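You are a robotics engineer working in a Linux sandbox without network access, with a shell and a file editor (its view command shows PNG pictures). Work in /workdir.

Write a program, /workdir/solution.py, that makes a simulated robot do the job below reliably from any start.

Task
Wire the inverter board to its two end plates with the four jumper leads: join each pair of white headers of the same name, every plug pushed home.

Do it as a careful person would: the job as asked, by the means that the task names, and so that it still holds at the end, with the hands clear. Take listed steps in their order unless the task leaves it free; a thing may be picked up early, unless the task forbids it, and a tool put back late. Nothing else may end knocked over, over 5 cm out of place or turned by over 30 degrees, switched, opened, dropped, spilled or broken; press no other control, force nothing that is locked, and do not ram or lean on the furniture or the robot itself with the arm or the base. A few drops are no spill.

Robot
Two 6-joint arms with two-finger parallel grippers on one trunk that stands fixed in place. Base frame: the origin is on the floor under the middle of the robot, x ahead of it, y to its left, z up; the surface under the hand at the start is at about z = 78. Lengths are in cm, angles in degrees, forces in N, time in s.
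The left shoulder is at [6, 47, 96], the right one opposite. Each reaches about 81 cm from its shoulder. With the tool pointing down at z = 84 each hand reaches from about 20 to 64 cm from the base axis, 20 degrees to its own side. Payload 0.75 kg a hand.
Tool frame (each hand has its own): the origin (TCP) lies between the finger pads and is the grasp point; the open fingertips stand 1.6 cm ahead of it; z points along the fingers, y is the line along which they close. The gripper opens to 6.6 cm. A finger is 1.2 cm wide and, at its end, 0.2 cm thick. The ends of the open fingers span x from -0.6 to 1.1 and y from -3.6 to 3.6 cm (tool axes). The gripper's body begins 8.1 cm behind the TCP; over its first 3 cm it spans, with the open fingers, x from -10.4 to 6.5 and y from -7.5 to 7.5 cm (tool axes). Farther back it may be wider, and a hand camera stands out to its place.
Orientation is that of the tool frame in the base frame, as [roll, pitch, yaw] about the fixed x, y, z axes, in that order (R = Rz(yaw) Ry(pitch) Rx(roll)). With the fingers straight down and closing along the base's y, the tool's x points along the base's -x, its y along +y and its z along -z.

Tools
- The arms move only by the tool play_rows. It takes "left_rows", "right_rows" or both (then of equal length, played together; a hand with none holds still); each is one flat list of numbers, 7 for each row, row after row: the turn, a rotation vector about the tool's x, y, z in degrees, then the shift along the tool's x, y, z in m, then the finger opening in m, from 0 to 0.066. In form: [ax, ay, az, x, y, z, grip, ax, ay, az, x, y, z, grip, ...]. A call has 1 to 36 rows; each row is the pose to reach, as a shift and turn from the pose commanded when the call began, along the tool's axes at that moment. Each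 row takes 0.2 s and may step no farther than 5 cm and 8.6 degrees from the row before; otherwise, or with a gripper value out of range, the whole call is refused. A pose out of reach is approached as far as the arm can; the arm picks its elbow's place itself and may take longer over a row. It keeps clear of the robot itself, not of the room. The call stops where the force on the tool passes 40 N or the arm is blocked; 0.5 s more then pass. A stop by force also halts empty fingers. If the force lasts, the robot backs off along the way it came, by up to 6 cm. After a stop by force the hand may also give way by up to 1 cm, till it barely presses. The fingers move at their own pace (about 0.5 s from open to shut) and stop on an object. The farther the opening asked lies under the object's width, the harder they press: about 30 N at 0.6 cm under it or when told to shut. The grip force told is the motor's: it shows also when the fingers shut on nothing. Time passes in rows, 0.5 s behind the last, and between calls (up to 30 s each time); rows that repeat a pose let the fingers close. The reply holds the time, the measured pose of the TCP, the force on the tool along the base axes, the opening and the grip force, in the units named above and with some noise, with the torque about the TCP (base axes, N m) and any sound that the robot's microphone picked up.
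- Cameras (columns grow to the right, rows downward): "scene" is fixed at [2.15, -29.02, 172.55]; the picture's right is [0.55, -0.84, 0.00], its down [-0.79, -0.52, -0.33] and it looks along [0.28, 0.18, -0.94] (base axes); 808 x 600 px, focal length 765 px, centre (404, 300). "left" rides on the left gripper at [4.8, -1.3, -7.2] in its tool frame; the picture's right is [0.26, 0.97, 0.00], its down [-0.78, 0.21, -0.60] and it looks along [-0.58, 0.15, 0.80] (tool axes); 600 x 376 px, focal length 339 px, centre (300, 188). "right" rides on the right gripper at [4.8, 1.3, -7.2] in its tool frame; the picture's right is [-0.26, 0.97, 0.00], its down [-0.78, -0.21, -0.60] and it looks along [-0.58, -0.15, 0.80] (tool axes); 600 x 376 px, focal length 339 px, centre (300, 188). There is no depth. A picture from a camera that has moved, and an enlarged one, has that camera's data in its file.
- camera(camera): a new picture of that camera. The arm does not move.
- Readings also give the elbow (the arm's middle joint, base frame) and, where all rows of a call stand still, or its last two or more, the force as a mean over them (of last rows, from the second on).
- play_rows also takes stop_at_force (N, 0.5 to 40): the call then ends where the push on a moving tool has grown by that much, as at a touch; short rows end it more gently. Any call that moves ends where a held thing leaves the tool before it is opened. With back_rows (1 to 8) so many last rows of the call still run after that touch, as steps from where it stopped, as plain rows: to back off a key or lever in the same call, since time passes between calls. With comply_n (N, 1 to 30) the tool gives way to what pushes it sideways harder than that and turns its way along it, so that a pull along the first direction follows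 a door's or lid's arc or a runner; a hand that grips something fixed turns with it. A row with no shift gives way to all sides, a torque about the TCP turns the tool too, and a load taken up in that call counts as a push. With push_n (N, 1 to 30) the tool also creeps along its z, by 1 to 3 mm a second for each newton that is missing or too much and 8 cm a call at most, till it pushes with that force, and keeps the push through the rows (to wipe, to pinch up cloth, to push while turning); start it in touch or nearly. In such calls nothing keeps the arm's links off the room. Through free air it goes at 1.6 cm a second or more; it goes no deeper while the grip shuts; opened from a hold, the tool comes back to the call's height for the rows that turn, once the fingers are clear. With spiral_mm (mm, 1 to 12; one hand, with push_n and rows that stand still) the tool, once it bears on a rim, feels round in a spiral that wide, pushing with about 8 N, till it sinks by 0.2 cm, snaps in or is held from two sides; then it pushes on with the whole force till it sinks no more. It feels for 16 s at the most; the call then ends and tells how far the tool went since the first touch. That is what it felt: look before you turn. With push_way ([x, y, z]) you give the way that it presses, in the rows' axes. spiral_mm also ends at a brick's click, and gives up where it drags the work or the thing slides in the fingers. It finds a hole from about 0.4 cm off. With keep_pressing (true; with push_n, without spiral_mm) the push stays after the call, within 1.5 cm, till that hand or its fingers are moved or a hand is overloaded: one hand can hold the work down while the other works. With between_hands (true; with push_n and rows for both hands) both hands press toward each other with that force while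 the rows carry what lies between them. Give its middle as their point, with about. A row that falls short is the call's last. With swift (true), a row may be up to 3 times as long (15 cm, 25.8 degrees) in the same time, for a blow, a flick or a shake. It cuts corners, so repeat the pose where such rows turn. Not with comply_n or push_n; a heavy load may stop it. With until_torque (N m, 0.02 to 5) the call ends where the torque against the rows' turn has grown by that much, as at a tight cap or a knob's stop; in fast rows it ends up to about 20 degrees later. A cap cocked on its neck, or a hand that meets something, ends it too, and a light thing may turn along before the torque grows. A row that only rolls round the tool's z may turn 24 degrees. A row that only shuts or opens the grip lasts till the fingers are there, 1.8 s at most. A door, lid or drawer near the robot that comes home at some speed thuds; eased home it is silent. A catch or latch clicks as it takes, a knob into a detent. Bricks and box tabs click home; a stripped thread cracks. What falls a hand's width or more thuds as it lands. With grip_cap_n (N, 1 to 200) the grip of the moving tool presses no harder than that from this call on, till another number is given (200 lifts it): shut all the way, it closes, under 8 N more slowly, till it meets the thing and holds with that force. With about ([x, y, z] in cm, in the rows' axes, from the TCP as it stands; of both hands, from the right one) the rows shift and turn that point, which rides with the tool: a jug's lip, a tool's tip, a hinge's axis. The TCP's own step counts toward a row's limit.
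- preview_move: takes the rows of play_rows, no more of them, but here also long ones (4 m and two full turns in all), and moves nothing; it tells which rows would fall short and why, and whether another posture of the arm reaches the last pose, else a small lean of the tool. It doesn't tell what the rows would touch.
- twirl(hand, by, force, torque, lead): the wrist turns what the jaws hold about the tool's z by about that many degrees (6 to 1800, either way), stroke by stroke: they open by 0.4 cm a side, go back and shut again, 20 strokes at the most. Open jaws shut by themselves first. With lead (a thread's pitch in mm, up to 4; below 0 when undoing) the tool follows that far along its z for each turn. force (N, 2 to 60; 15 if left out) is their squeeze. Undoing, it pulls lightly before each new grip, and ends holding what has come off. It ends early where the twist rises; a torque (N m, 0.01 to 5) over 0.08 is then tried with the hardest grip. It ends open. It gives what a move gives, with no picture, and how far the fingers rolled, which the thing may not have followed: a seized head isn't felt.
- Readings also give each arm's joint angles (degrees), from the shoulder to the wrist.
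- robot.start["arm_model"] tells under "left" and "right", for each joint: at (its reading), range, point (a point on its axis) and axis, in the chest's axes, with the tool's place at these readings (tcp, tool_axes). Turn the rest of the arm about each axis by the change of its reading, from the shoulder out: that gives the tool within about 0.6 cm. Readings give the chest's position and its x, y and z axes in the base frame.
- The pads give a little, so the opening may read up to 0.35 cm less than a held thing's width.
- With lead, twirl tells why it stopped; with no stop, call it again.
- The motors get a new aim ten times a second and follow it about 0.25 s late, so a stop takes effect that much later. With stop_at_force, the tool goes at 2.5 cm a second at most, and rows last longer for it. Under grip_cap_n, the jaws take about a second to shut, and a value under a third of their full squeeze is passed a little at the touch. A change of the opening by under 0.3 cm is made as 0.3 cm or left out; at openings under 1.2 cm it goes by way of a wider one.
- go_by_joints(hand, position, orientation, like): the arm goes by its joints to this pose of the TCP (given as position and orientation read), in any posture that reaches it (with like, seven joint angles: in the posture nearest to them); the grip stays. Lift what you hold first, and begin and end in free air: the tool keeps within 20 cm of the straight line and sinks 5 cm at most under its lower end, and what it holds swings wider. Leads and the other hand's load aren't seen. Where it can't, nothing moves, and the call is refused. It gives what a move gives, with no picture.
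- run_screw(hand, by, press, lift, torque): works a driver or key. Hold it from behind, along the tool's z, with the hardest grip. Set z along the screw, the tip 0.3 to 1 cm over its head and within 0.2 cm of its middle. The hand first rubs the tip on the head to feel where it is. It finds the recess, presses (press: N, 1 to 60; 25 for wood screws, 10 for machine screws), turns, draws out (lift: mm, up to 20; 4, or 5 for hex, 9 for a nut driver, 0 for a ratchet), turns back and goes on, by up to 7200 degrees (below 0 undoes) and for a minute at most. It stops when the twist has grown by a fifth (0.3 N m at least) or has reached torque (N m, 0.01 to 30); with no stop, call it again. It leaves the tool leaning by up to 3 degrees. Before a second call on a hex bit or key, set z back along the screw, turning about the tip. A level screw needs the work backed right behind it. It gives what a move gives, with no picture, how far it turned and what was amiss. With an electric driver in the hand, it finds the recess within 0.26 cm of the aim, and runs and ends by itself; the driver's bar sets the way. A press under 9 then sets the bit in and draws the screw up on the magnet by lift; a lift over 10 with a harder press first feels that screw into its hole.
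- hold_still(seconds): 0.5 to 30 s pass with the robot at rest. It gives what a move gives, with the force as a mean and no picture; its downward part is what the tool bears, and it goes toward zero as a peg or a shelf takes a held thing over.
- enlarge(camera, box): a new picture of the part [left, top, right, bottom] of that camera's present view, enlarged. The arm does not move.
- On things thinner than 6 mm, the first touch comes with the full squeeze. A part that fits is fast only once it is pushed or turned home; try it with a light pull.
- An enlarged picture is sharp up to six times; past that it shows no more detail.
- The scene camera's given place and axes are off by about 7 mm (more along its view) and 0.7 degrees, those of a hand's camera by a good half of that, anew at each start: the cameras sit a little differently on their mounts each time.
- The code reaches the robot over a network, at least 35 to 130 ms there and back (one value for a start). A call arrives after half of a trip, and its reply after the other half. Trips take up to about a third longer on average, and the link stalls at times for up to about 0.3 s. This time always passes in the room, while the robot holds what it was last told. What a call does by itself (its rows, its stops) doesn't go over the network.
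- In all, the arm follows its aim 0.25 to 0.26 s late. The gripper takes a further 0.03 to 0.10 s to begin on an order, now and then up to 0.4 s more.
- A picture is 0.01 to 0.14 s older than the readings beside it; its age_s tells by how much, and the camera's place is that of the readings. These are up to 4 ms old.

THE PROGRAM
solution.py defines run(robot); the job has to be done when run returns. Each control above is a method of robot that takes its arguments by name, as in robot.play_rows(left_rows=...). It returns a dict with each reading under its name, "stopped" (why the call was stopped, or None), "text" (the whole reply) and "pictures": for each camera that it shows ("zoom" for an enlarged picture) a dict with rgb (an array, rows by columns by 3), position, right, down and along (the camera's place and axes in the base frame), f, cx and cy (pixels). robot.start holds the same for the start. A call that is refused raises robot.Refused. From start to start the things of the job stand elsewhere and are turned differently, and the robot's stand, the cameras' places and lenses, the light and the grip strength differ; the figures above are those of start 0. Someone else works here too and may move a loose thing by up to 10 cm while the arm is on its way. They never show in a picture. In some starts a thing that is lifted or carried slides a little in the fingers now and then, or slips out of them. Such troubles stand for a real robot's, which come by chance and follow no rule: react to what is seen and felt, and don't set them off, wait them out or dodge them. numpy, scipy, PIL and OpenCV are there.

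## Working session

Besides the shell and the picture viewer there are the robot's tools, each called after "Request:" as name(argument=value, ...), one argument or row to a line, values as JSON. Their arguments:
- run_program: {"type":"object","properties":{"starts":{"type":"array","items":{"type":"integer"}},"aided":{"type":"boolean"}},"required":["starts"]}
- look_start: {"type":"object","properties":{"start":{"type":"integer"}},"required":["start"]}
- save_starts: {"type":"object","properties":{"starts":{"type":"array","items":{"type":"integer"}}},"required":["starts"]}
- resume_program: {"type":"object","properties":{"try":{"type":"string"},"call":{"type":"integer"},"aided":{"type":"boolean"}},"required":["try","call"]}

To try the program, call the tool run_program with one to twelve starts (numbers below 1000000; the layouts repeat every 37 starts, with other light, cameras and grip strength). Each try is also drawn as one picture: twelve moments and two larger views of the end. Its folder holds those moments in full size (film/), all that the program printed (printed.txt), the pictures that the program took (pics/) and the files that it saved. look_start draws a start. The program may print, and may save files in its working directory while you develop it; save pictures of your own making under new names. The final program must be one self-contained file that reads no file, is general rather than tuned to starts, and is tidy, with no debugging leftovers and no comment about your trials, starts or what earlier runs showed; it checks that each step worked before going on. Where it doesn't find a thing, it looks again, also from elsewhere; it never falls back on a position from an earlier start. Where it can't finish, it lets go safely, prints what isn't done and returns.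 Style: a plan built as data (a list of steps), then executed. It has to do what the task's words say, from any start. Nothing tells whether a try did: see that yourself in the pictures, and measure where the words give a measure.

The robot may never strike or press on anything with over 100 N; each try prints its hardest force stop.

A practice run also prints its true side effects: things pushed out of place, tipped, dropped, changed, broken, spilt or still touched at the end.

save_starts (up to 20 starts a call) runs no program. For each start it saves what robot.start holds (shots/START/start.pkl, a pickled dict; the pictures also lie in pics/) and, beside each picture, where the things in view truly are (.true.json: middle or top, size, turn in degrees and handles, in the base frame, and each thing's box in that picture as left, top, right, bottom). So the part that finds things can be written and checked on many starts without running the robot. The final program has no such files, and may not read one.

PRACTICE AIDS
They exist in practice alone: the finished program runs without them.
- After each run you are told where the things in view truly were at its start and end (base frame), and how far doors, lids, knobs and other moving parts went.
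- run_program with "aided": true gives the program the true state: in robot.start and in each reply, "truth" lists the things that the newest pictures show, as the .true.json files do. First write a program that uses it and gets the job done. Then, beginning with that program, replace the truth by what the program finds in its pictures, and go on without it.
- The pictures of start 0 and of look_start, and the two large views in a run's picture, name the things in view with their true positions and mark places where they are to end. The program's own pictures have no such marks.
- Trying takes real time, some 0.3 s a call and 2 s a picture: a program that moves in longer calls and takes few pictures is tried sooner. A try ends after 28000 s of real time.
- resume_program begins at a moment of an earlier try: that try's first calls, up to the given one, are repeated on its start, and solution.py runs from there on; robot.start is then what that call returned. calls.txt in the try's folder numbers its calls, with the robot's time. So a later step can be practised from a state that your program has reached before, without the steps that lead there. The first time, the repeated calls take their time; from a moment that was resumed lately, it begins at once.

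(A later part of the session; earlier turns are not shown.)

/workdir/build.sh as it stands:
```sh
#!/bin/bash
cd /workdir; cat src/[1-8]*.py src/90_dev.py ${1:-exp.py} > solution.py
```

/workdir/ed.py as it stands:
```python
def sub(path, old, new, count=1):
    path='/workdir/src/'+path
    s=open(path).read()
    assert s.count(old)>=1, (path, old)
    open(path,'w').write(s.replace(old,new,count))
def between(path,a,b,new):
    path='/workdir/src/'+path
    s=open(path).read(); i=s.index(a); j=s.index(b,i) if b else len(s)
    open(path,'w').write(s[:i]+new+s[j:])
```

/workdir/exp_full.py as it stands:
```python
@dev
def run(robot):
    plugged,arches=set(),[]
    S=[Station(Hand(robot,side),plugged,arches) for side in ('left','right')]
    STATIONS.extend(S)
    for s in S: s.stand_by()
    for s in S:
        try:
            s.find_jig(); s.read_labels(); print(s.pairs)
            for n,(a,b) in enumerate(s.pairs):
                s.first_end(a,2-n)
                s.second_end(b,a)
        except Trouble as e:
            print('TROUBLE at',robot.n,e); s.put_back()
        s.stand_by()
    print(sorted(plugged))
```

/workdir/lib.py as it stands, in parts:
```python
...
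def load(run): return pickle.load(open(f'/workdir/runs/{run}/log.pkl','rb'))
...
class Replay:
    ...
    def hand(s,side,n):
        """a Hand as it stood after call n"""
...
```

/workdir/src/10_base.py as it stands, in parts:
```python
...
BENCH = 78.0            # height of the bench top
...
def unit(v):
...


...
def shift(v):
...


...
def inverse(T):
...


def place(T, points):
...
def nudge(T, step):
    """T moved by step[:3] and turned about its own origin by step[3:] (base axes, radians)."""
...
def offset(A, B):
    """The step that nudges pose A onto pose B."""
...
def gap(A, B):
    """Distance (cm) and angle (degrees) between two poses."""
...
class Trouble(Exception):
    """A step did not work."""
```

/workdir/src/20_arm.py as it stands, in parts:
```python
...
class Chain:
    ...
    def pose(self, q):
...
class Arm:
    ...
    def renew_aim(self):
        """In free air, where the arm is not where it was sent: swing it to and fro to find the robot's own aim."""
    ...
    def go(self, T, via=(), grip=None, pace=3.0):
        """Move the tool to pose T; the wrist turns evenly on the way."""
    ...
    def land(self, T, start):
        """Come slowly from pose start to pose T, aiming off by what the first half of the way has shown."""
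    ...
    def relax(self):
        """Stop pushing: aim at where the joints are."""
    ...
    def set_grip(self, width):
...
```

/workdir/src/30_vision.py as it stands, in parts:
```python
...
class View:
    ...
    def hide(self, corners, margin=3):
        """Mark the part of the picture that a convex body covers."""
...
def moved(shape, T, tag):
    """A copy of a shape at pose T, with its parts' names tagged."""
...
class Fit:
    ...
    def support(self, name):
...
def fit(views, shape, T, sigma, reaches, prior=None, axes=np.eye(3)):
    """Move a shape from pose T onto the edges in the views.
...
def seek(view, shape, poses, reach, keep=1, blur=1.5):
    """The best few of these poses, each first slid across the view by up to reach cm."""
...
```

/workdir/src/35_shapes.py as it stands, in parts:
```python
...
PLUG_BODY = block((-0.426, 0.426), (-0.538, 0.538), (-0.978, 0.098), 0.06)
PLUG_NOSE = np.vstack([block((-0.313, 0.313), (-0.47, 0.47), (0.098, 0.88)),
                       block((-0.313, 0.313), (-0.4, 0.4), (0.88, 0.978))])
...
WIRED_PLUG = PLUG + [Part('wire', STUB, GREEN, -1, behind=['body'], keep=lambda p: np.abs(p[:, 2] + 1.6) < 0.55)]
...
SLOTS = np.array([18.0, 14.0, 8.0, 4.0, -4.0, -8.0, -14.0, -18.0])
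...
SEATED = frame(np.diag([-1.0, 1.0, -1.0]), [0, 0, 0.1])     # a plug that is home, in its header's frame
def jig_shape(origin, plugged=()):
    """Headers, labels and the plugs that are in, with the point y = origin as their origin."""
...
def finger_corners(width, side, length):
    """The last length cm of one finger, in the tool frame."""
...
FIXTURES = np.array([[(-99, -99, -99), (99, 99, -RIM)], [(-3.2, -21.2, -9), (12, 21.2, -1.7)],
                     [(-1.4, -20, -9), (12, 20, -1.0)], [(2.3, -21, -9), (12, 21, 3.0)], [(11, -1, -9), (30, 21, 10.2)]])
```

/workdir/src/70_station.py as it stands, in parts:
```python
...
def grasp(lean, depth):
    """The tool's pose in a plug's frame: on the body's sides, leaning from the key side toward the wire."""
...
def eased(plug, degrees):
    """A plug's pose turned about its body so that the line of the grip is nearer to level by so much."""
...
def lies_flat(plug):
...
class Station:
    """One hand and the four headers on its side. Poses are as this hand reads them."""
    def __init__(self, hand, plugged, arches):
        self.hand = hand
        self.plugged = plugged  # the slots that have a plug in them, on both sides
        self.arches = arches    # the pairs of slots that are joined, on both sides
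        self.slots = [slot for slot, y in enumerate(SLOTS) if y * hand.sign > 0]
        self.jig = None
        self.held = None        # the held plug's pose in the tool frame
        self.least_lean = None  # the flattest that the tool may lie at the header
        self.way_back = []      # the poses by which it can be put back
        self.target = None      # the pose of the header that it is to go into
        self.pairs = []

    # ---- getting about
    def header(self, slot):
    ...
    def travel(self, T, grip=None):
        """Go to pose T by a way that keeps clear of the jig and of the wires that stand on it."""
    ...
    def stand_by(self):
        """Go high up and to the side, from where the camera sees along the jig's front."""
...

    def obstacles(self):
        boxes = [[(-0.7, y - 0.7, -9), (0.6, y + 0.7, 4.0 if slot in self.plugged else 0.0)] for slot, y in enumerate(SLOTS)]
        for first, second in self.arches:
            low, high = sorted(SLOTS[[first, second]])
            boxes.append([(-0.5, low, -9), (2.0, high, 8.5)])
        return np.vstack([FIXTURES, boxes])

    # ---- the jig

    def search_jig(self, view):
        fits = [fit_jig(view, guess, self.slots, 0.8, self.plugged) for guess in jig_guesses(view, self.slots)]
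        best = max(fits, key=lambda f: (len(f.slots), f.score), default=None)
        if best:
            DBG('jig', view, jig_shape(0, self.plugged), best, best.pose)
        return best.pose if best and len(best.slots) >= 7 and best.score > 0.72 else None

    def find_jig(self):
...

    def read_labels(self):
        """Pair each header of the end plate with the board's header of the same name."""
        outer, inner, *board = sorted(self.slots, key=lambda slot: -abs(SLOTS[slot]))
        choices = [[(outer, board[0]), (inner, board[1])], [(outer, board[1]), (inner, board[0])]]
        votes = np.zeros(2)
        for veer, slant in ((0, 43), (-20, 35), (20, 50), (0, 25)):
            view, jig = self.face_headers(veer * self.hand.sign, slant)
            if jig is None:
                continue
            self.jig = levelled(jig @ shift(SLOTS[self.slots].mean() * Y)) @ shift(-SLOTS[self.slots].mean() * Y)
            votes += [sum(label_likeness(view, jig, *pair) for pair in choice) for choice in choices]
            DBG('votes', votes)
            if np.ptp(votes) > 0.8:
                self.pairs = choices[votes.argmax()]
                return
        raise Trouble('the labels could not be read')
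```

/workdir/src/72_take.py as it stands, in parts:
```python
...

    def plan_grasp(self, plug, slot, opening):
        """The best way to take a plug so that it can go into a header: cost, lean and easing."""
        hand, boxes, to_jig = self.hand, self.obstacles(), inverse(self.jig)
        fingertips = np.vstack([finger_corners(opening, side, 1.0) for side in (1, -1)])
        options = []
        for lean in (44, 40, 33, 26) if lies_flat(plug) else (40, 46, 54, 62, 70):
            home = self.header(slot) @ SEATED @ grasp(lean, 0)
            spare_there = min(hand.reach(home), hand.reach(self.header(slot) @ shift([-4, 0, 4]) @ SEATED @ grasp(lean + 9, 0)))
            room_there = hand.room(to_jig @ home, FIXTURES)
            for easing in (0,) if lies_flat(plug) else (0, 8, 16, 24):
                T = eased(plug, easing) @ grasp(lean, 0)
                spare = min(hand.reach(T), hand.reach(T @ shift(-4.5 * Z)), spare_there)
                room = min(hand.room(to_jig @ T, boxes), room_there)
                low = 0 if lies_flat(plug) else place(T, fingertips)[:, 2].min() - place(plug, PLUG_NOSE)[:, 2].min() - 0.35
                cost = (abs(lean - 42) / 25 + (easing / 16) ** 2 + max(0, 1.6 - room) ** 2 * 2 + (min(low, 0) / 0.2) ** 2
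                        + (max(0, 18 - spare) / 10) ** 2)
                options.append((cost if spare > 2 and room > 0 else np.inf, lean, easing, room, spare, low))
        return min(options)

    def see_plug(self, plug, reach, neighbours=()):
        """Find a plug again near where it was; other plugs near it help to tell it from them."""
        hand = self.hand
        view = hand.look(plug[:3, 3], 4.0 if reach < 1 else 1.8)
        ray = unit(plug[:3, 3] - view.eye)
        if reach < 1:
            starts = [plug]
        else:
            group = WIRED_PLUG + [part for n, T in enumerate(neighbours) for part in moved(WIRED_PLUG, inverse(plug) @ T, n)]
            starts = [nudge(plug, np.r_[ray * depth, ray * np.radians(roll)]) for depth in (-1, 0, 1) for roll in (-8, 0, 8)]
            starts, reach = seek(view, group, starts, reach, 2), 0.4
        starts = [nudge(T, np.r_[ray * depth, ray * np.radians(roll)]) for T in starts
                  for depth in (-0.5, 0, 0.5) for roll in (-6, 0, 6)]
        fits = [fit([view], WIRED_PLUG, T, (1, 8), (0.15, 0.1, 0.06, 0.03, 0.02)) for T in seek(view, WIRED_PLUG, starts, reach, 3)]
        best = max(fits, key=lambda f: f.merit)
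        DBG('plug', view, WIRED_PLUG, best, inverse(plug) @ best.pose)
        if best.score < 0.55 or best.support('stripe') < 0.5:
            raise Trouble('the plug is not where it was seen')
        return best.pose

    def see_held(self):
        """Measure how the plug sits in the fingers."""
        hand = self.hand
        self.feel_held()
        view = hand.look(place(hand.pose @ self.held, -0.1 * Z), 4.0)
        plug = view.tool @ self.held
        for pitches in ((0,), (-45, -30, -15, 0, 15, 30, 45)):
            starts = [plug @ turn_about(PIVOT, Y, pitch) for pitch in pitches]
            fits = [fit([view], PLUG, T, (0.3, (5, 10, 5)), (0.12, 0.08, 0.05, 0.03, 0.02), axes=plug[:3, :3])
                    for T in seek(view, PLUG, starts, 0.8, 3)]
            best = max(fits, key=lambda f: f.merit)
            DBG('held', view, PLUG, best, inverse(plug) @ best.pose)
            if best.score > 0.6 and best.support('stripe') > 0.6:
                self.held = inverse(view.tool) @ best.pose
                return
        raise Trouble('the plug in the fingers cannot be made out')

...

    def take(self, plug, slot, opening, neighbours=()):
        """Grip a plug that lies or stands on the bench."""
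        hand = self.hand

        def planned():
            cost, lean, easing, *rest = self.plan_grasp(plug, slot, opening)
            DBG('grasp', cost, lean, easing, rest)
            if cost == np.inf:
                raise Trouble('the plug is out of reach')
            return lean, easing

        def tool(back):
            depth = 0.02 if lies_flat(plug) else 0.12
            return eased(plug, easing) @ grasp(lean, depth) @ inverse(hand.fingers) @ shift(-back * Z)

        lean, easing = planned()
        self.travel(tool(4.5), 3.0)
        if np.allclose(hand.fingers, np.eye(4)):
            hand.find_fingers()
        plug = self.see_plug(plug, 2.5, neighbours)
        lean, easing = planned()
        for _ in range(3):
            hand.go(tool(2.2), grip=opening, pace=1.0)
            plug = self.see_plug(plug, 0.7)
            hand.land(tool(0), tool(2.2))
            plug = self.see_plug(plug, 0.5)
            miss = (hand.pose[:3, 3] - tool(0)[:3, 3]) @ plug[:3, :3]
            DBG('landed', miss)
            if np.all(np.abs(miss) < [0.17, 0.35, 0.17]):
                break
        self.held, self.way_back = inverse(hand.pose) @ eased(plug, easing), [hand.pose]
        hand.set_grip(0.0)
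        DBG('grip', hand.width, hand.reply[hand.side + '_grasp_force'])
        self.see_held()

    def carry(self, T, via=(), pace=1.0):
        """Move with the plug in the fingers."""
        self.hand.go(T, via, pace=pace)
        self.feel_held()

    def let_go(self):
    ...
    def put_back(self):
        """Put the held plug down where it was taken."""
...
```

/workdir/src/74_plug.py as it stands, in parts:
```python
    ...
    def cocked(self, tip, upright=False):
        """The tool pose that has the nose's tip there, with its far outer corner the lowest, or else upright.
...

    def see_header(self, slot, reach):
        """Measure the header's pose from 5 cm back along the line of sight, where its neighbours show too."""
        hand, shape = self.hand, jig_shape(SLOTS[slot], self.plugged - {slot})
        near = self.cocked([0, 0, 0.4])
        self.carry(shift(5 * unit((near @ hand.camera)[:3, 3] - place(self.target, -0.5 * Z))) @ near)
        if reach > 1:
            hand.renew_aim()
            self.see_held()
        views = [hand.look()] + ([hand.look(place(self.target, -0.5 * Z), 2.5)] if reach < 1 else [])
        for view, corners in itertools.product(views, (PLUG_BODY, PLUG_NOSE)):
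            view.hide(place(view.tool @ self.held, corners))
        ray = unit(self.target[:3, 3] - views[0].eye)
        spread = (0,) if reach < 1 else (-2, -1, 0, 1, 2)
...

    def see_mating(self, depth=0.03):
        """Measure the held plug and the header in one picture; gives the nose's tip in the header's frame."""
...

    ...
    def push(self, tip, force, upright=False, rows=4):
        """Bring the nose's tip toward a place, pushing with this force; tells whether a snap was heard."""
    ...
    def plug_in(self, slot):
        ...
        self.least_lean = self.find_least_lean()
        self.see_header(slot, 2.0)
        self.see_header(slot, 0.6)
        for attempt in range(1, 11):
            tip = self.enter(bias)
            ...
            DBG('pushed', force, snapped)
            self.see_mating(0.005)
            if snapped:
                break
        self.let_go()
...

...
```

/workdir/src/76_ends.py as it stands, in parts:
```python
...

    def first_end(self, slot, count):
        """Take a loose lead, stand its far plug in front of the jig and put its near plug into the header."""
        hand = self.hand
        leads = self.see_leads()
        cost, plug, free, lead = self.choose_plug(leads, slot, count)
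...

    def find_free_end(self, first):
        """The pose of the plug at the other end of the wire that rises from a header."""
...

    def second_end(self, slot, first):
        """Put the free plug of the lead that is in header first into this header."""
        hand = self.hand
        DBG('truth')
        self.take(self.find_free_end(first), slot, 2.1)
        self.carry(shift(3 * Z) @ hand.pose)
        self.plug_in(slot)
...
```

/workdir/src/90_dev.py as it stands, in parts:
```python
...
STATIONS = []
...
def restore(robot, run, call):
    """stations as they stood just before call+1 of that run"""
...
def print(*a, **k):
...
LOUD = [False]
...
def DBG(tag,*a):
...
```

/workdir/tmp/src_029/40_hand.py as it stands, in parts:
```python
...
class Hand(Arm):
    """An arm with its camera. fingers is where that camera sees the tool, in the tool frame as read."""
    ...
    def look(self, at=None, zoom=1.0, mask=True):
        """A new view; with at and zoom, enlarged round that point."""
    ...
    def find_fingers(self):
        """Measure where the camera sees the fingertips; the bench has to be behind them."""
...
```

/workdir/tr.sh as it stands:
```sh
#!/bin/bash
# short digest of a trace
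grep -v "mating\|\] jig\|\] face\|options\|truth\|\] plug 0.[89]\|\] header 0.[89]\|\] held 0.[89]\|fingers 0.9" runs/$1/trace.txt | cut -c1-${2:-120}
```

View /workdir/runs/033_start0/film.png

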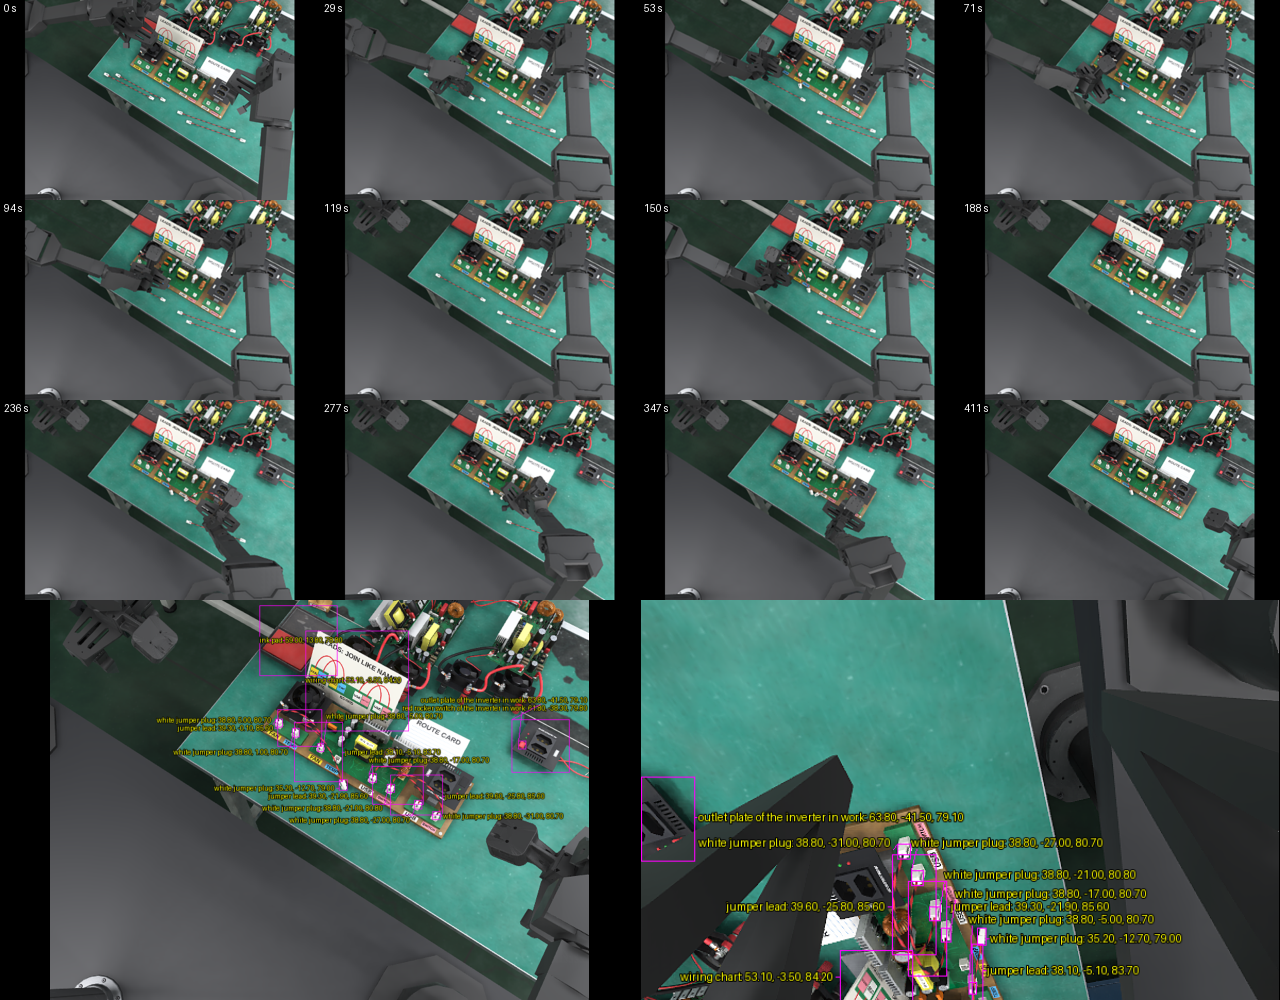

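```bash
cd /workdir && ./tr.sh 033_start4 | head -50; python3 - <<'E'
import pickle
L=pickle.load(open('runs/033_start4/log.pkl','rb'))
for t,d in L:
    if isinstance(d,dict) and d.get('call') in (113,114,116,118): print(d['call'],[l for l in d['text'].split('\n') if not l.startswith(('left','right','chest'))])
E
```

```text
TROUBLE at 32 the jig was not found
[43] votes [ 0.58 -0.13]
[47] votes [ 2.08 -0.11]
[(7, 5), (6, 4)]
[55] leads 7 [(array([ -9., -14.]), 2, 0.8, 0), (array([ -4., -18.]), 2, 0.76, 0), (array([-11.,   8.]), 2, 0.72, 0), (a
[55] grasp 0.34 44 0 [ 1.47 13.25  0.  ]
[58] grasp 0.31 44 0 [ 1.55 13.25  0.  ]
[63] landed [ 0.21 -0.11 -0.09]
[68] landed [ 0.1  -0.11 -0.06]
[69] grip 0.94 32.8
[82] tip [-0.31  0.06  0.64] [ 6.27  9.32 -0.74] 0.95 44 [-9.6 -3.2  3.3]
[84] tip [-0.23  0.15  0.03] [ 6.41  9.85 -0.96] 0.95 43 [-3.6 -0.3  7.3]
[87] tip [-0.02  0.   -0.23] [ 6.47  9.45 -0.27] 0.95 43 [0.3 0.3 7.5]
[89] tip [0.49 0.13 0.05] [ 1.12 -1.59 -0.7 ] 0.37 44 [6.6 1.7 7.6]
[94] tip [-0.08  0.14  0.43] [6.89 7.31 0.02] 0.95 46 [ 2.3  0.9 -6.7]
[96] tip [-0.23  0.01  0.05] [ 5.73  9.62 -0.69] 0.95 45 [-10.2  -4.3   8.3]
[99] tip [-0.1   0.02 -0.18] [ 5.74  9.7  -0.8 ] 0.95 44 [2.4 1.4 6.9]
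[101] tip [0.41 0.09 0.01] [ 0.39 -0.47 -0.62] 0.31 44 [5.4 1.6 8. ]
[106] tip [-0.15  0.02 -0.25] [ 6.03  2.47 -0.04] 0.95 52 [  6.8   3.5 -12.8]
[108] tip [-0.2   0.03 -0.1 ] [ 5.75  9.09 -0.43] 0.95 52 [-11.3  -3.9   5.7]
[111] tip [-0.06  0.01 -0.22] [ 5.08  6.01 -0.74] 0.95 55 [ 0.7  0.6 10.8]
[113] tip [ 0.02 -0.01 -0.44] [ 0.67  1.86 -0.2 ] 0.95 53 [13.   4.5 -2.2]
[114] pushed 4 False
[115] tip [ 0.09 -0.02 -0.8 ] [ 0.13  2.05 -0.4 ] 0.95 51 [ 1.5 -0.7 11.1]
[116] pushed 9 False
[117] tip [ 0.12 -0.02 -0.94] [ 0.54 -0.3  -0.4 ] 0.95 51 [12.2  5.3  2.7]
[118] pushed 14 False
[119] tip [ 0.08 -0.02 -0.91] [ 0.37 -1.91 -0.54] 0.95 53 [ 1.3 -1.   6.2]
[120] pushed 19 False
[121] tip [ 0.06 -0.02 -0.92] [ 0.   -0.27 -0.07] 0.95 53 [-7.6 -1.4 18.7]
[122] pushed 24 False
[123] tip [ 0.05 -0.02 -0.92] [-0.   -0.47 -0.23] 0.95 54 [ 0.7  1.7 18.3]
[124] pushed 28 False
[125] tip [ 0.02 -0.02 -0.89] [ 0.06 -0.63 -0.31] 0.95 55 [-3.8  0.  19.7]
[130] seat 0.92 [-0.05  0.01 -0.08  0.56 -0.02  0.42] 0.0 [0.92 0.74 0.7  0.65 0.62 0.58 0.54 0.44 0.44 0.44]
[134] ends [(array([ 49.4 , -17.88,  78.76]), array([-0.65,  0.45, -0.61]), array([ 0.19, -0.69, -0.7 ]), 0.63)] [-3.74 
[135] ends [(array([ 45.65, -22.1 ,  78.23]), array([-0.44,  0.9 , -0.06]), array([-0.89, -0.43,  0.16]), 0.77)] [-7.87 
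[136] ends [(array([72.93, -4.15, 78.54]), array([ 0.19,  0.96, -0.2 ]), array([-0.95,  0.23,  0.23]), 0.39)] [20.88  7.
[137] ends [(array([68.46, -3.33, 78.65]), array([-0.08,  0.99, -0.07]), array([-0.99, -0.09, -0.09]), 0.42)] [16.51  8.
[140] ends [(array([ 49.76, -17.46,  78.83]), array([-0.26,  0.49, -0.83]), array([-0.96, -0.1 ,  0.25]), 0.73)] [-3.41 
[140] grasp 0.48 54 0 [ 2.2  20.15  0.37]
[142] grasp 0.16 46 0 [ 1.57 20.93  0.3 ]
[147] landed [ 0.08 -0.11  0.17]
[152] landed [ 0.08 -0.03  0.1 ]
[153] grip 0.94 33.0
[157] held 0.65 [ 0.02  0.   -0.   -0.04 -0.01  0.11]
[163] tip [-0.31 -0.05  0.44] [ 5.78  9.16 -0.67] 0.72 46 [-9.2 -5.9  3.2]
[165] tip [-0.14  0.04 -0.16] [ 5.73  9.35 -0.39] 0.66 45 [-7.1 -4.5  6.5]
[167] tip [ 0.04 -0.01 -0.26] [-0.18 -0.35 -0.53] 0.95 45 [5.9 4.5 9.8]
[168] pushed 4 False
113 ['2.80 times; it has an f, cx and cy of its own']
114 ['clock: 110.8']
116 ['clock: 112.5']
118 ['clock: 114.2']
```

```bash
cd /workdir && python3 - <<'E'
import pickle
L=pickle.load(open('runs/033_start4/log.pkl','rb'))
for t,d in L:
    if isinstance(d,dict) and d.get('call') in list(range(109,130))+[172]: print(d['call'],d['name'],[l[:150] for l in d['text'].split('\n') if not l.startswith(('left','right','chest','clock'))], [k for k in d if not k.startswith(('left','right','chest'))] if d['call']==172 else '')
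E
cat runs/033_start4/printed.txt | tail -30 | cut -c1-200
```

```text
109 play_rows [] 
110 play_rows [] 
111 enlarge ['2.80 times; it has an f, cx and cy of its own'] 
112 play_rows [] 
113 enlarge ['2.80 times; it has an f, cx and cy of its own'] 
114 play_rows [] 
115 enlarge ['2.80 times; it has an f, cx and cy of its own'] 
116 play_rows [] 
117 enlarge ['2.80 times; it has an f, cx and cy of its own'] 
118 play_rows [] 
119 enlarge ['2.80 times; it has an f, cx and cy of its own'] 
120 play_rows [] 
121 enlarge ['2.80 times; it has an f, cx and cy of its own'] 
122 play_rows [] 
123 enlarge ['2.80 times; it has an f, cx and cy of its own'] 
124 play_rows [] 
125 enlarge ['2.80 times; it has an f, cx and cy of its own'] 
126 play_rows [] 
127 play_rows [] 
128 play_rows [] 
129 play_rows [] 
172 play_rows ['heard: snap'] ['stopped', 'text', 'clock', 'heard', 'pictures', 'call', 'name', 'args']
TROUBLE at 32 the jig was not found
TROUBLE at 242 the plug is not where it was seen
```

```bash
cd /workdir && cat > exp.py <<'E'
@dev
def run(robot):
    LOUD[0]=True
    S=restore(robot,'033_start4',125); s=S[1]; hand=s.hand
    tip=s.see_mating(0.005)
    hand.relax(); s.see_mating(0.005)
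    for force in (1,2,3,4,6,8,11,14):
        print('pull',force,s.push([0,0,-0.85],[0,0,force],True,3), hand.reply.get('heard'))
        tip=s.see_mating(0.005)
        if tip[2]>-0.6: break
    for force in (0,4,9,14,19):
        print('push',force,s.push([0,0,-0.9],[0,0,-force],True,3), hand.reply.get('heard'))
        tip=s.see_mating(0.005)
E
./build.sh
```

```text
(no output)
```

Request:
resume_program(
  try="033_start4",
  call=125,
)

```text
start 4: the program ran to its end; ended at 144 s after 30 calls; force stops 0; side effects: jumper b is still touched; picture: runs/034_start4/film.png
truly, at the start (base frame, cm): jumper lead middle [42.8, -4.6, 78.2]; white jumper plug middle [44.8, 5.6, 78.4], turned 169.0 degrees; white jumper plug middle [40.7, -14.9, 78.4], turned -11.0 degrees; jumper lead middle [44.8, -27.2, 78.2]; white jumper plug middle [45.2, -16.7, 78.4], turned 178.0 degrees; white jumper plug middle [44.4, -37.6, 78.4], turned -2.0 degrees; jumper lead middle [48.2, 0.3, 78.2]; white jumper plug middle [47.9, 10.8, 78.4], turned -179.0 degrees; white jumper plug middle [48.5, -10.2, 78.4], turned 1.0 degrees; jumper lead middle [49.7, -31.1, 78.2]; white jumper plug middle [46.1, -21.2, 78.4], turned -160.0 degrees; white jumper plug middle [53.3, -40.9, 78.4], turned 20.0 degrees; wiring chart middle [68.1, -3.5, 84.2], turned -90.0 degrees; route card middle [68.8, -23.0, 78.1], turned -87.0 degrees; ink pad middle [74.0, 13.8, 78.8], turned -90.0 degrees
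truly, at the end (base frame, cm): jumper lead middle [42.8, -4.6, 78.2]; white jumper plug middle [44.8, 5.6, 78.4], turned 169.0 degrees; white jumper plug middle [40.7, -14.9, 78.4], turned -11.0 degrees; jumper lead middle [53.5, -24.9, 83.6]; white jumper plug middle [50.6, -17.2, 79.0], turned -98.0 degrees; white jumper plug middle [53.8, -31.0, 80.7], turned -90.0 degrees; jumper lead middle [48.2, 0.3, 78.2]; white jumper plug middle [47.9, 10.8, 78.4], turned -179.0 degrees; white jumper plug middle [48.5, -10.2, 78.4], turned 1.0 degrees; jumper lead middle [49.7, -31.1, 78.2]; white jumper plug middle [46.2, -21.2, 78.4], turned -160.0 degrees; white jumper plug middle [53.3, -40.9, 78.4], turned 20.0 degrees; route card middle [68.8, -23.0, 78.1], turned -87.0 degrees; red rocker switch of the inverter in work middle [76.8, -38.3, 79.8], turned to -11.0 degrees (shut -11.0, open 11.0); outlet plate of the inverter in work middle [78.8, -41.5, 79.1], turned 90.0 degrees; terminal knob middle [79.8, -23.4, 79.1], turned -89.0 degrees
truly, parts that move: red rocker switch of the inverter in work turns from -11 (shut) to 11 (open) degrees: -11 at the start, -11 to -11 on the way, -11 at the end
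[126] tip [-0.01 -0.02 -0.88] [ 0.08 -0.38 -0.6 ] 0.95 55 [-3.8  0.  19.7]
[129] tip [-0.01 -0.01 -0.88] [ 0.15 -0.24 -0.38] 0.95 55 [-2.9 -1.6  2.5]
pull 1 False None
[131] tip [-0.04 -0.01 -0.86] [ 0.1   0.25 -0.49] 0.95 55 [-3.8 -3.4 -3.6]
pull 2 False None
[133] mating 0.79 [-0.    0.    0.   -0.06 -0.08 -0.22]
[133] tip [-0.02 -0.01 -0.87] [ 0.07  0.15 -0.1 ] 0.95 55 [ 5.   3.  -1.4]
pull 3 False None
[135] tip [-0.01 -0.01 -0.87] [-0.04  0.01 -0.06] 0.95 55 [ 0.1 -1.3 -2.4]
pull 4 False None
[137] tip [-0.04 -0.01 -0.85] [-0.09  0.27 -0.14] 0.95 55 [-0.6 -2.  -6. ]
pull 6 False None
[139] tip [-0.02 -0.01 -0.87] [-0.02  0.04 -0.3 ] 0.95 55 [ 5.3  1.9 -5.4]
pull 8 False None
[141] tip [-0.03 -0.01 -0.86] [0.02 0.46 0.01] 0.95 55 [-3.5 -3.1 -9.7]
pull 11 False None
[143] tip [ 0.   -0.01 -0.84] [-0.08  0.28 -0.19] 0.95 55 [ 6.8  2.  -7.9]
pull 14 False None
[145] tip [ 0.02 -0.01 -0.8 ] [-0.38  0.51 -0.21] 0.95 55 [  3.4   1.6 -10.5]
push 0 False None
[147] tip [ 0.06 -0.01 -0.82] [-0.04  0.07 -0.14] 0.95 54 [5.8 2.5 1.9]
push 4 False None
[149] tip [ 0.05 -0.01 -0.82] [ 0.17  0.08 -0.2 ] 0.95 54 [1.3 0.6 5.3]
push 9 False None
[151] tip [ 0.02 -0.01 -0.86] [ 0.61  0.03 -0.08] 0.95 54 [6.7 2.5 8.3]
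push 14 False None
[153] tip [ 0.05 -0.01 -0.9 ] [ 0.42 -0.18  0.06] 0.95 55 [-3.8 -0.6 14.8]
push 19 False None
[155] tip [ 0.03 -0.01 -0.89] [ 0.32 -0.23 -0.19] 0.95 55 [-3.2 -0.9 17.1]
```

```bash
cd /workdir && grep -h "\] header" runs/033_start*/trace.txt | cut -c1-110; echo; grep -h "\] plug " runs/033_start*/trace.txt | cut -c1-90 | awk '{print $3}' | sort | tr '\n' ' '; echo;  grep -h "\] held " runs/033_start*/trace.txt | awk '{print $3}' | sort | tr '\n' ' '; echo; grep -h "\] jig " runs/033_start*/trace.txt | awk '{print $3}' | sort | tr '\n' ' '
```

```text
[42] header 0.96 [ 0.54  0.41  0.09 -1.39 -0.11  0.23] [0.05 0.01 0.03]
[45] header 0.99 [ 0.01 -0.04  0.01 -0.2   1.53 -0.03] [0.01 0.   0.01]
[80] header 0.97 [-0.55 -0.14  0.01 -1.48  1.14 -0.37] [0.02 0.01 0.02]
[83] header 0.99 [ 0.02  0.03 -0.04  0.02  0.64  0.16] [0.01 0.   0.  ]
[130] header 0.96 [ 0.23  0.23  0.12 -1.6   0.75 -0.02] [0.02 0.01 0.01]
[133] header 0.97 [ 0.02 -0.03  0.01 -0.01  0.67  0.01] [0.01 0.   0.  ]
[210] header 0.92 [-0.89  0.09  0.6  -0.63 -0.3  -0.21] [0.07 0.01 0.06]
[213] header 0.97 [-0.03 -0.   -0.12  0.29 -0.01  0.49] [0.02 0.   0.02]
[258] header 0.97 [ 0.85  0.6   0.74 -0.06 -0.2   0.26] [0.02 0.01 0.02]
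[261] header 0.98 [ 0.06 -0.04 -0.01 -0.04  0.16 -0.08] [0.01 0.   0.01]
[299] header 0.96 [-0.34  0.05  0.47 -0.07  1.12  0.11] [0.02 0.01 0.02]
[302] header 0.93 [ 0.06  0.04 -0.01 -0.46 -0.17 -0.31] [0.01 0.   0.01]
[347] header 0.95 [ 0.55  0.55  0.59 -0.35  0.11  0.52] [0.01 0.01 0.01]
[350] header 0.89 [ 0.06 -0.06 -0.   -0.03  0.4  -0.02] [0.01 0.   0.01]
[40] header 0.89 [-0.34  0.67 -0.74 -2.93  1.1  -0.8 ] [0.1  0.03 0.07]
[43] header 0.97 [-0.    0.1  -0.01 -0.37  1.45 -0.51] [0.02 0.   0.01]
[83] header 0.96 [-0.24 -0.82 -0.42 -3.76  1.26 -0.32] [0.04 0.01 0.03]
[86] header 0.94 [-0.03 -0.03 -0.01 -0.14  0.4  -0.09] [0.01 0.   0.01]
[151] header 0.93 [ 0.4   0.57  0.45  0.7  -1.03 -0.2 ] [0.08 0.01 0.06]
[154] header 0.97 [ 0.09  0.07 -0.02  1.19  0.35  1.4 ] [0.01 0.   0.01]
[202] header 0.92 [-0.03 -0.53  0.44  1.38 -1.6  -1.05] [0.02 0.01 0.02]
[205] header 0.94 [-0.03  0.08 -0.04  0.24  0.3   0.11] [0.01 0.   0.01]
[77] header 0.89 [-0.19  0.11 -0.37 -4.47  0.14 -0.6 ] [0.1  0.01 0.09]
[80] header 0.98 [ 0.2  -0.14  0.25 -0.6   0.14 -0.64] [0.01 0.   0.01]
[158] header 0.92 [ 0.75 -0.03 -0.12 -5.17 -0.98  0.26] [0.02 0.01 0.02]
[161] header 0.93 [ 0.06 -0.08  0.09 -0.1   0.83 -0.17] [0.01 0.   0.01]
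[204] header 0.95 [-0.07  0.42  0.43 -4.98 -2.28  0.33] [0.04 0.01 0.02]
[207] header 0.90 [ 0.04 -0.1   0.05 -0.36  0.68 -0.32] [0.02 0.   0.01]
[46] header 0.94 [ 1.52  0.68 -0.32 -3.11  0.92  1.49] [0.05 0.01 0.05]
[49] header 0.96 [ 0.23 -0.24  0.08 -0.26  0.99 -0.22] [0.02 0.01 0.02]
[86] header 0.94 [-2.17 -0.44 -0.35 -3.11  2.74 -0.97] [0.03 0.01 0.03]
[89] header 0.98 [-0.02  0.26 -0.08  0.18  1.02  0.08] [0.01 0.   0.01]
[140] header 0.97 [ 0.85  0.52 -0.24 -3.68  0.85  0.21] [0.02 0.01 0.01]
[143] header 0.93 [ 0.22 -0.12  0.1  -0.06  0.8   0.06] [0.01 0.   0.01]
[180] header 0.55 [-2.09 -0.67 -0.26 -4.29  2.88  0.51] [0.09 0.04 0.1 ]
[183] header 0.33 [-0.02  0.18 -0.02  0.33  1.39  0.01] [0.02 0.01 0.02]
[225] header 0.94 [ 0.67  0.17  0.26 -2.61 -1.68 -0.8 ] [0.06 0.01 0.05]
[228] header 0.97 [ 0.09 -0.    0.1   0.19  0.87  0.1 ] [0.01 0.   0.01]

0.16 0.20 0.80 0.80 0.81 0.81 0.82 0.82 0.82 0.83 0.83 0.84 0.85 0.85 0.85 0.85 0.85 0.85 0.85 0.86 0.86 0.87 0.87 0.89 0.89 0.89 0.89 0.90 0.90 0.90 0.90 0.90 0.90 0.90 0.90 0.90 0.91 0.91 0.91 0.91 0.91 0.91 0.91 0.92 0.92 0.92 0.92 0.92 0.92 0.92 0.92 0.93 0.93 0.93 0.93 0.94 0.94 0.94 0.94 0.94 0.94 0.94 0.94 0.94 0.94 0.94 0.94 0.94 0.94 0.94 0.94 0.95 0.95 0.95 0.95 0.95 0.95 0.96 0.96 0.96 0.97 
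0.65 0.71 0.71 0.73 0.78 0.81 0.82 0.84 0.84 0.84 0.85 0.86 0.86 0.86 0.87 0.89 0.89 0.90 0.91 0.91 0.91 0.91 0.91 0.92 0.92 0.92 0.92 0.92 0.92 0.93 0.93 0.93 0.93 0.94 0.94 0.95 0.97 0.97 
0.49 0.61 0.64 0.65 0.69 0.70 0.73 0.75 0.76 0.77 0.78 0.79 0.81 0.86 0.87 0.87 0.88 0.89 0.90 0.90 0.91 0.92 0.93 0.93 0.93 0.93 0.94 0.94 0.94 0.95 0.95 0.97 0.97 0.97 0.97 0.97 0.97 0.97 0.98 
```

```bash
cd /workdir && cp -r src tmp/src_033 && cat > e1.py <<'E'
from ed import *
sub('70_station.py',"len(best.slots) >= 7 and best.score > 0.72","len(best.slots) >= 7 and best.score > 0.55")
between('70_station.py',"    def obstacles(self):","    # ---- the jig",'''    def obstacles(self):
        """Boxes in the jig's frame round what stands fast, and round the wires that give way."""
        headers = [[(-0.7, y - 0.7, -9), (0.6, y + 0.7, 1.2 * (slot in self.plugged))] for slot, y in enumerate(SLOTS)]
        wires = [[(-0.5, SLOTS[max(pair)], -9), (2.0, SLOTS[min(pair)], 8.5)] for pair in self.arches]
        wires += [[(-0.2, SLOTS[slot] - 0.2, -9), (0.2, SLOTS[slot] + 0.2, 5.0)] for slot in self.plugged]
        return np.vstack([FIXTURES, headers]), np.vstack([FIXTURES[:1], *([box] for box in wires)])

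''')
between('72_take.py',"    def plan_grasp(","    def see_held(",'''    def plan_grasp(self, plug, slot, opening):
        """The best way to take a plug so that it can go into a header: cost, lean and easing."""
        hand, (fast, wires), to_jig = self.hand, self.obstacles(), inverse(self.jig)
        fingertips = np.vstack([finger_corners(opening, side, 1.0) for side in (1, -1)])
        flat, options = lies_flat(plug), []
        for lean in (44, 40, 33, 26) if flat else (40, 46, 54, 62, 70):
            home = self.header(slot) @ SEATED @ grasp(lean, 0)
            spare_there = min(hand.reach(home), hand.reach(self.header(slot) @ shift([-4, 0, 4]) @ SEATED @ grasp(lean + 9, 0)))
            room_there = hand.room(to_jig @ home, FIXTURES)
            for easing in (0,) if flat else (0, 8, 16, 24):
                T = eased(plug, easing) @ grasp(lean, 0)
                spare = min(hand.reach(T), hand.reach(T @ shift(-4.5 * Z)), spare_there)
                room = min(hand.room(to_jig @ T, fast), room_there)
                low = 0 if flat else place(T, fingertips)[:, 2].min() - place(plug, PLUG_NOSE)[:, 2].min() - 0.35
                cost = (abs(lean - (42 if flat else 48)) / 25 + (easing / 16) ** 2 + (min(low, 0) / 0.2) ** 2
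                        + 2 * max(0, 1.6 - room) ** 2 + 0.5 * max(0, 1 - hand.room(to_jig @ T, wires)) ** 2
                        + (max(0, 22 - spare) / 12) ** 2)
                options.append((cost if spare > 2 and room > 0 else np.inf, lean, easing))
        return min(options)

    def see_plug(self, plug, reach, neighbours=()):
        """Find a plug again near where it was; other plugs near it help to tell it from them."""
        hand, wide = self.hand, reach > 1
        view = hand.look(plug[:3, 3], 1.8 if wide else 4.0)
        ray, starts = unit(plug[:3, 3] - view.eye), [plug]
        if wide:
            group = WIRED_PLUG + [part for n, T in enumerate(neighbours) for part in moved(WIRED_PLUG, inverse(plug) @ T, n)]
            starts = [nudge(plug, np.r_[ray * depth, ray * np.radians(roll)]) for depth in (-1, 0, 1) for roll in (-8, 0, 8)]
            starts, reach = seek(view, group, starts, reach, 2), 0.4
        starts = [nudge(T, np.r_[ray * depth, ray * np.radians(roll)]) for T in starts
                  for depth in (-0.5, 0, 0.5) for roll in (-6, 0, 6)]
        fits = [fit([view], WIRED_PLUG, T, (1, 8), (0.15, 0.1, 0.06, 0.03, 0.02)) for T in seek(view, WIRED_PLUG, starts, reach, 3)]
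        best = max(fits, key=lambda f: f.merit)
        DBG('plug', view, WIRED_PLUG, best, inverse(plug) @ best.pose)
        if best.score > 0.6 and best.support('stripe') > 0.5:
            return best.pose
        if wide:
            raise Trouble('the plug is not where it was seen')
        return self.see_plug(plug, 2.0)

''')
between('72_take.py',"    def take(self","    def carry(",'''    def take(self, plug, slot, opening, neighbours=()):
        """Grip a plug that lies or stands on the bench; gives the pose that it was seen in last."""
        hand = self.hand

        def planned():
            cost, lean, easing = self.plan_grasp(plug, slot, opening)
            DBG('grasp', cost, lean, easing)
            if cost == np.inf:
                raise Trouble('the plug is out of reach')
            return lean, easing

        def tool(back):
            depth = 0.02 if lies_flat(plug) else 0.12
            return eased(plug, easing) @ shift(-0.04 * Z) @ grasp(lean, depth) @ inverse(hand.fingers) @ shift(-back * Z)

        lean, easing = planned()
        self.travel(tool(4.5), 3.0)
        if np.allclose(hand.fingers, np.eye(4)):
            hand.find_fingers()
        plug = self.see_plug(plug, 2.5, neighbours)
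        lean, easing = planned()
        for _ in range(4):
            hand.go(tool(2.2), grip=opening, pace=1.0)
            plug, before = self.see_plug(plug, 0.7), plug
            if gap(plug, before)[0] < 0.35:
                break
        hand.land(tool(0), tool(2.2))
        for tries_left in 3, 2, 1, 0:
            plug = self.see_plug(plug, 0.5)
            miss = np.abs((hand.pose[:3, 3] - tool(0)[:3, 3]) @ plug[:3, :3]) / [0.17, 0.35, 0.17]
            DBG('landed', (hand.pose[:3, 3] - tool(0)[:3, 3]) @ plug[:3, :3])
            if miss.max() < (1 if tries_left else 2):
                break
            if not tries_left or miss[1] > 2:
                raise Trouble('the fingers do not get round the plug')
            hand.go(shift(0.3 * (3 - tries_left) * offset(hand.pose, tool(0))[:3]) @ tool(0), pace=0.2)
        self.held, self.way_back = inverse(hand.pose) @ eased(plug, easing), [hand.pose]
        hand.set_grip(0.0)
        DBG('grip', hand.width, hand.reply[hand.side + '_grasp_force'])
        self.see_held()
        return plug

''')
between('74_plug.py',"    def see_header(self","    def see_mating(",'''    def see_header(self, slot, back, wide):
        """Measure the header's pose from so far back along the line of sight; tells whether it was found."""
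        hand, shape = self.hand, jig_shape(SLOTS[slot], self.plugged - {slot})
        near = self.cocked([0, 0, 0.4])
        self.carry(shift(back * unit((near @ hand.camera)[:3, 3] - place(self.target, -0.5 * Z))) @ near)
        if wide:
            hand.renew_aim()
            self.see_held()
        views = [hand.look()] + ([] if wide else [hand.look(place(self.target, -0.5 * Z), 2.5)])
        for view, corners in itertools.product(views, (PLUG_BODY, PLUG_NOSE)):
            view.hide(place(view.tool @ self.held, corners))
        ray = unit(self.target[:3, 3] - views[0].eye)
        spread = (-2, -1, 0, 1, 2) if wide else (0,)
        starts = [nudge(self.target, np.r_[ray * 0.8 * i, ray * np.radians(2.5 * j)]) for i in spread for j in spread]
        best = max((fit(views[:1], shape, T, (1, 3), (0.2, 0.15, 0.1, 0.06, 0.03))
                    for T in seek(views[0], shape, starts, 2.8 if wide else 0.8, 4)), key=lambda f: f.score)
        if not wide:
            best = fit(views, shape, best.pose, (0.5, 1), (0.05, 0.03, 0.02))
        DBG('header', views[-1], shape, best, inverse(self.target) @ best.pose, best.spread[:3])
        if best.score > 0.68:
            self.target = best.pose
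        return best.score > 0.68

    def find_header(self, slot):
        """Find the header in a wide search, then measure it from nearer."""
        for back in 7, 9, 5:
            if self.see_header(slot, back, True) and self.see_header(slot, 5, False):
                return
        raise Trouble('the header is not where it was seen')

''')
sub('74_plug.py','''        self.see_header(slot, 2.0)
        self.see_header(slot, 0.6)
        for attempt''','''        self.find_header(slot)
        for attempt''')
sub('74_plug.py','''                self.see_header(slot, 2.0)
                self.see_header(slot, 0.6)
''','''                self.find_header(slot)
''')
sub('74_plug.py','''            self.see_mating(0.005)
            if snapped:
                break''','''            depth = -self.see_mating(0.005)[2]
            if snapped or depth > 0.86 and force > 15:
                break''')
sub('76_ends.py','''        self.take(self.find_free_end(first), slot, 2.1)
''','''        plug = self.find_free_end(first)
        self.jig = shift(offset(plug, self.take(plug, slot, 2.1))[:3]) @ self.jig
''')
E
python3 e1.py && cat > src/80_plan.py <<'E'


# ---------------------------------------------------------------- the plan

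TRIES = 4       # at one step, before the other side has its turn

# Each step: the side, what its hand does, and for which of that side's two leads.
PLAN = [step for side in ('left', 'right') for step in (
    (side, 'survey', None),
    (side, 'first_end', 0), (side, 'second_end', 0),
    (side, 'first_end', 1), (side, 'second_end', 1))]


def attempt(station, action, lead):
    """Do one step, beginning it afresh after any trouble; tells whether it is done."""
    for number in range(TRIES):
        station.tried = number
        try:
            if number:
                station.back_off()
            getattr(station, action)(*([] if lead is None else [lead]))
            return True
        except Trouble as trouble:
            print(f'{station.hand.side} hand, {action}: {trouble}')
            DBG('TROUBLE', str(trouble))
    return False


def run(robot):
    plugged, arches = set(), []
    stations = {side: Station(Hand(robot, side), plugged, arches) for side in ('left', 'right')}
    STATIONS.extend(stations.values())
    for station in stations.values():
        station.withdraw()
    steps, busy = PLAN, None
    for last_round in False, True:
        put_off = []
        for side, action, lead in steps:
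            if last_round or all(step[0] != side for step in put_off):
                if busy not in (None, side):
                    stations[busy].withdraw()
                busy = side
                if attempt(stations[side], action, lead):
                    continue
            put_off.append((side, action, lead))
        steps = put_off
    stations[busy].withdraw()
    for side, action, lead in steps:
        print(f'not done: {side} side, {action}, lead {lead}')
    print(sorted(plugged))
E
cat > e2.py <<'E'
from ed import *
sub('70_station.py',"        self.pairs = []\n","        self.pairs = []         # the slots to be joined, the end plate's first\n        self.tried = 0          # how often the present step has failed\n")
sub('70_station.py',"    def obstacles(self):",'''    def back_off(self):
        """After a trouble: put down what is held and draw the hand back."""
        hand = self.hand
        self.put_back()
        if place(hand.pose, hand.TIP)[2] < BENCH + 8:
            hand.relax()
            hand.set_grip(max(hand.width, 2.0))
            hand.go(hand.pose @ shift(-2.5 * Z), pace=1.0)

    def withdraw(self):
        for _ in range(3):
            try:
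                self.back_off()
                self.stand_by()
                return
            except Trouble as trouble:
                print(f'{self.hand.side} hand, withdrawing: {trouble}')

    def obstacles(self):''')
sub('70_station.py',"    def read_labels(self):",'''    def survey(self):
        self.find_jig()
        self.read_labels()

    def read_labels(self):''')
sub('76_ends.py','''    def first_end(self, slot, count):
        """Take a loose lead, stand its far plug in front of the jig and put its near plug into the header."""
        hand = self.hand
''','''    def first_end(self, number):
        """Take a loose lead, stand its far plug in front of the jig and put its near plug into the header."""
        hand, slot, count = self.hand, self.pairs[number][0], 2 - number
''')
sub('76_ends.py','''    def second_end(self, slot, first):
        """Put the free plug of the lead that is in header first into this header."""
        hand = self.hand
''','''    def second_end(self, number):
        """Put the free plug of a lead that is in the end plate into the board's header."""
        hand, (first, slot) = self.hand, self.pairs[number]
        if first not in self.plugged:
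            raise Trouble('the first plug is not in')
''')
E
python3 e2.py; echo 'run = dev(run)' > exp_full.py; cp exp_full.py exp.py; ./build.sh; python3 -c "import solution"; sed -i 's/^TRIES = 4 /TRIES = 2 /' src/80_plan.py; ./build.sh
```

```text
(no output)
```

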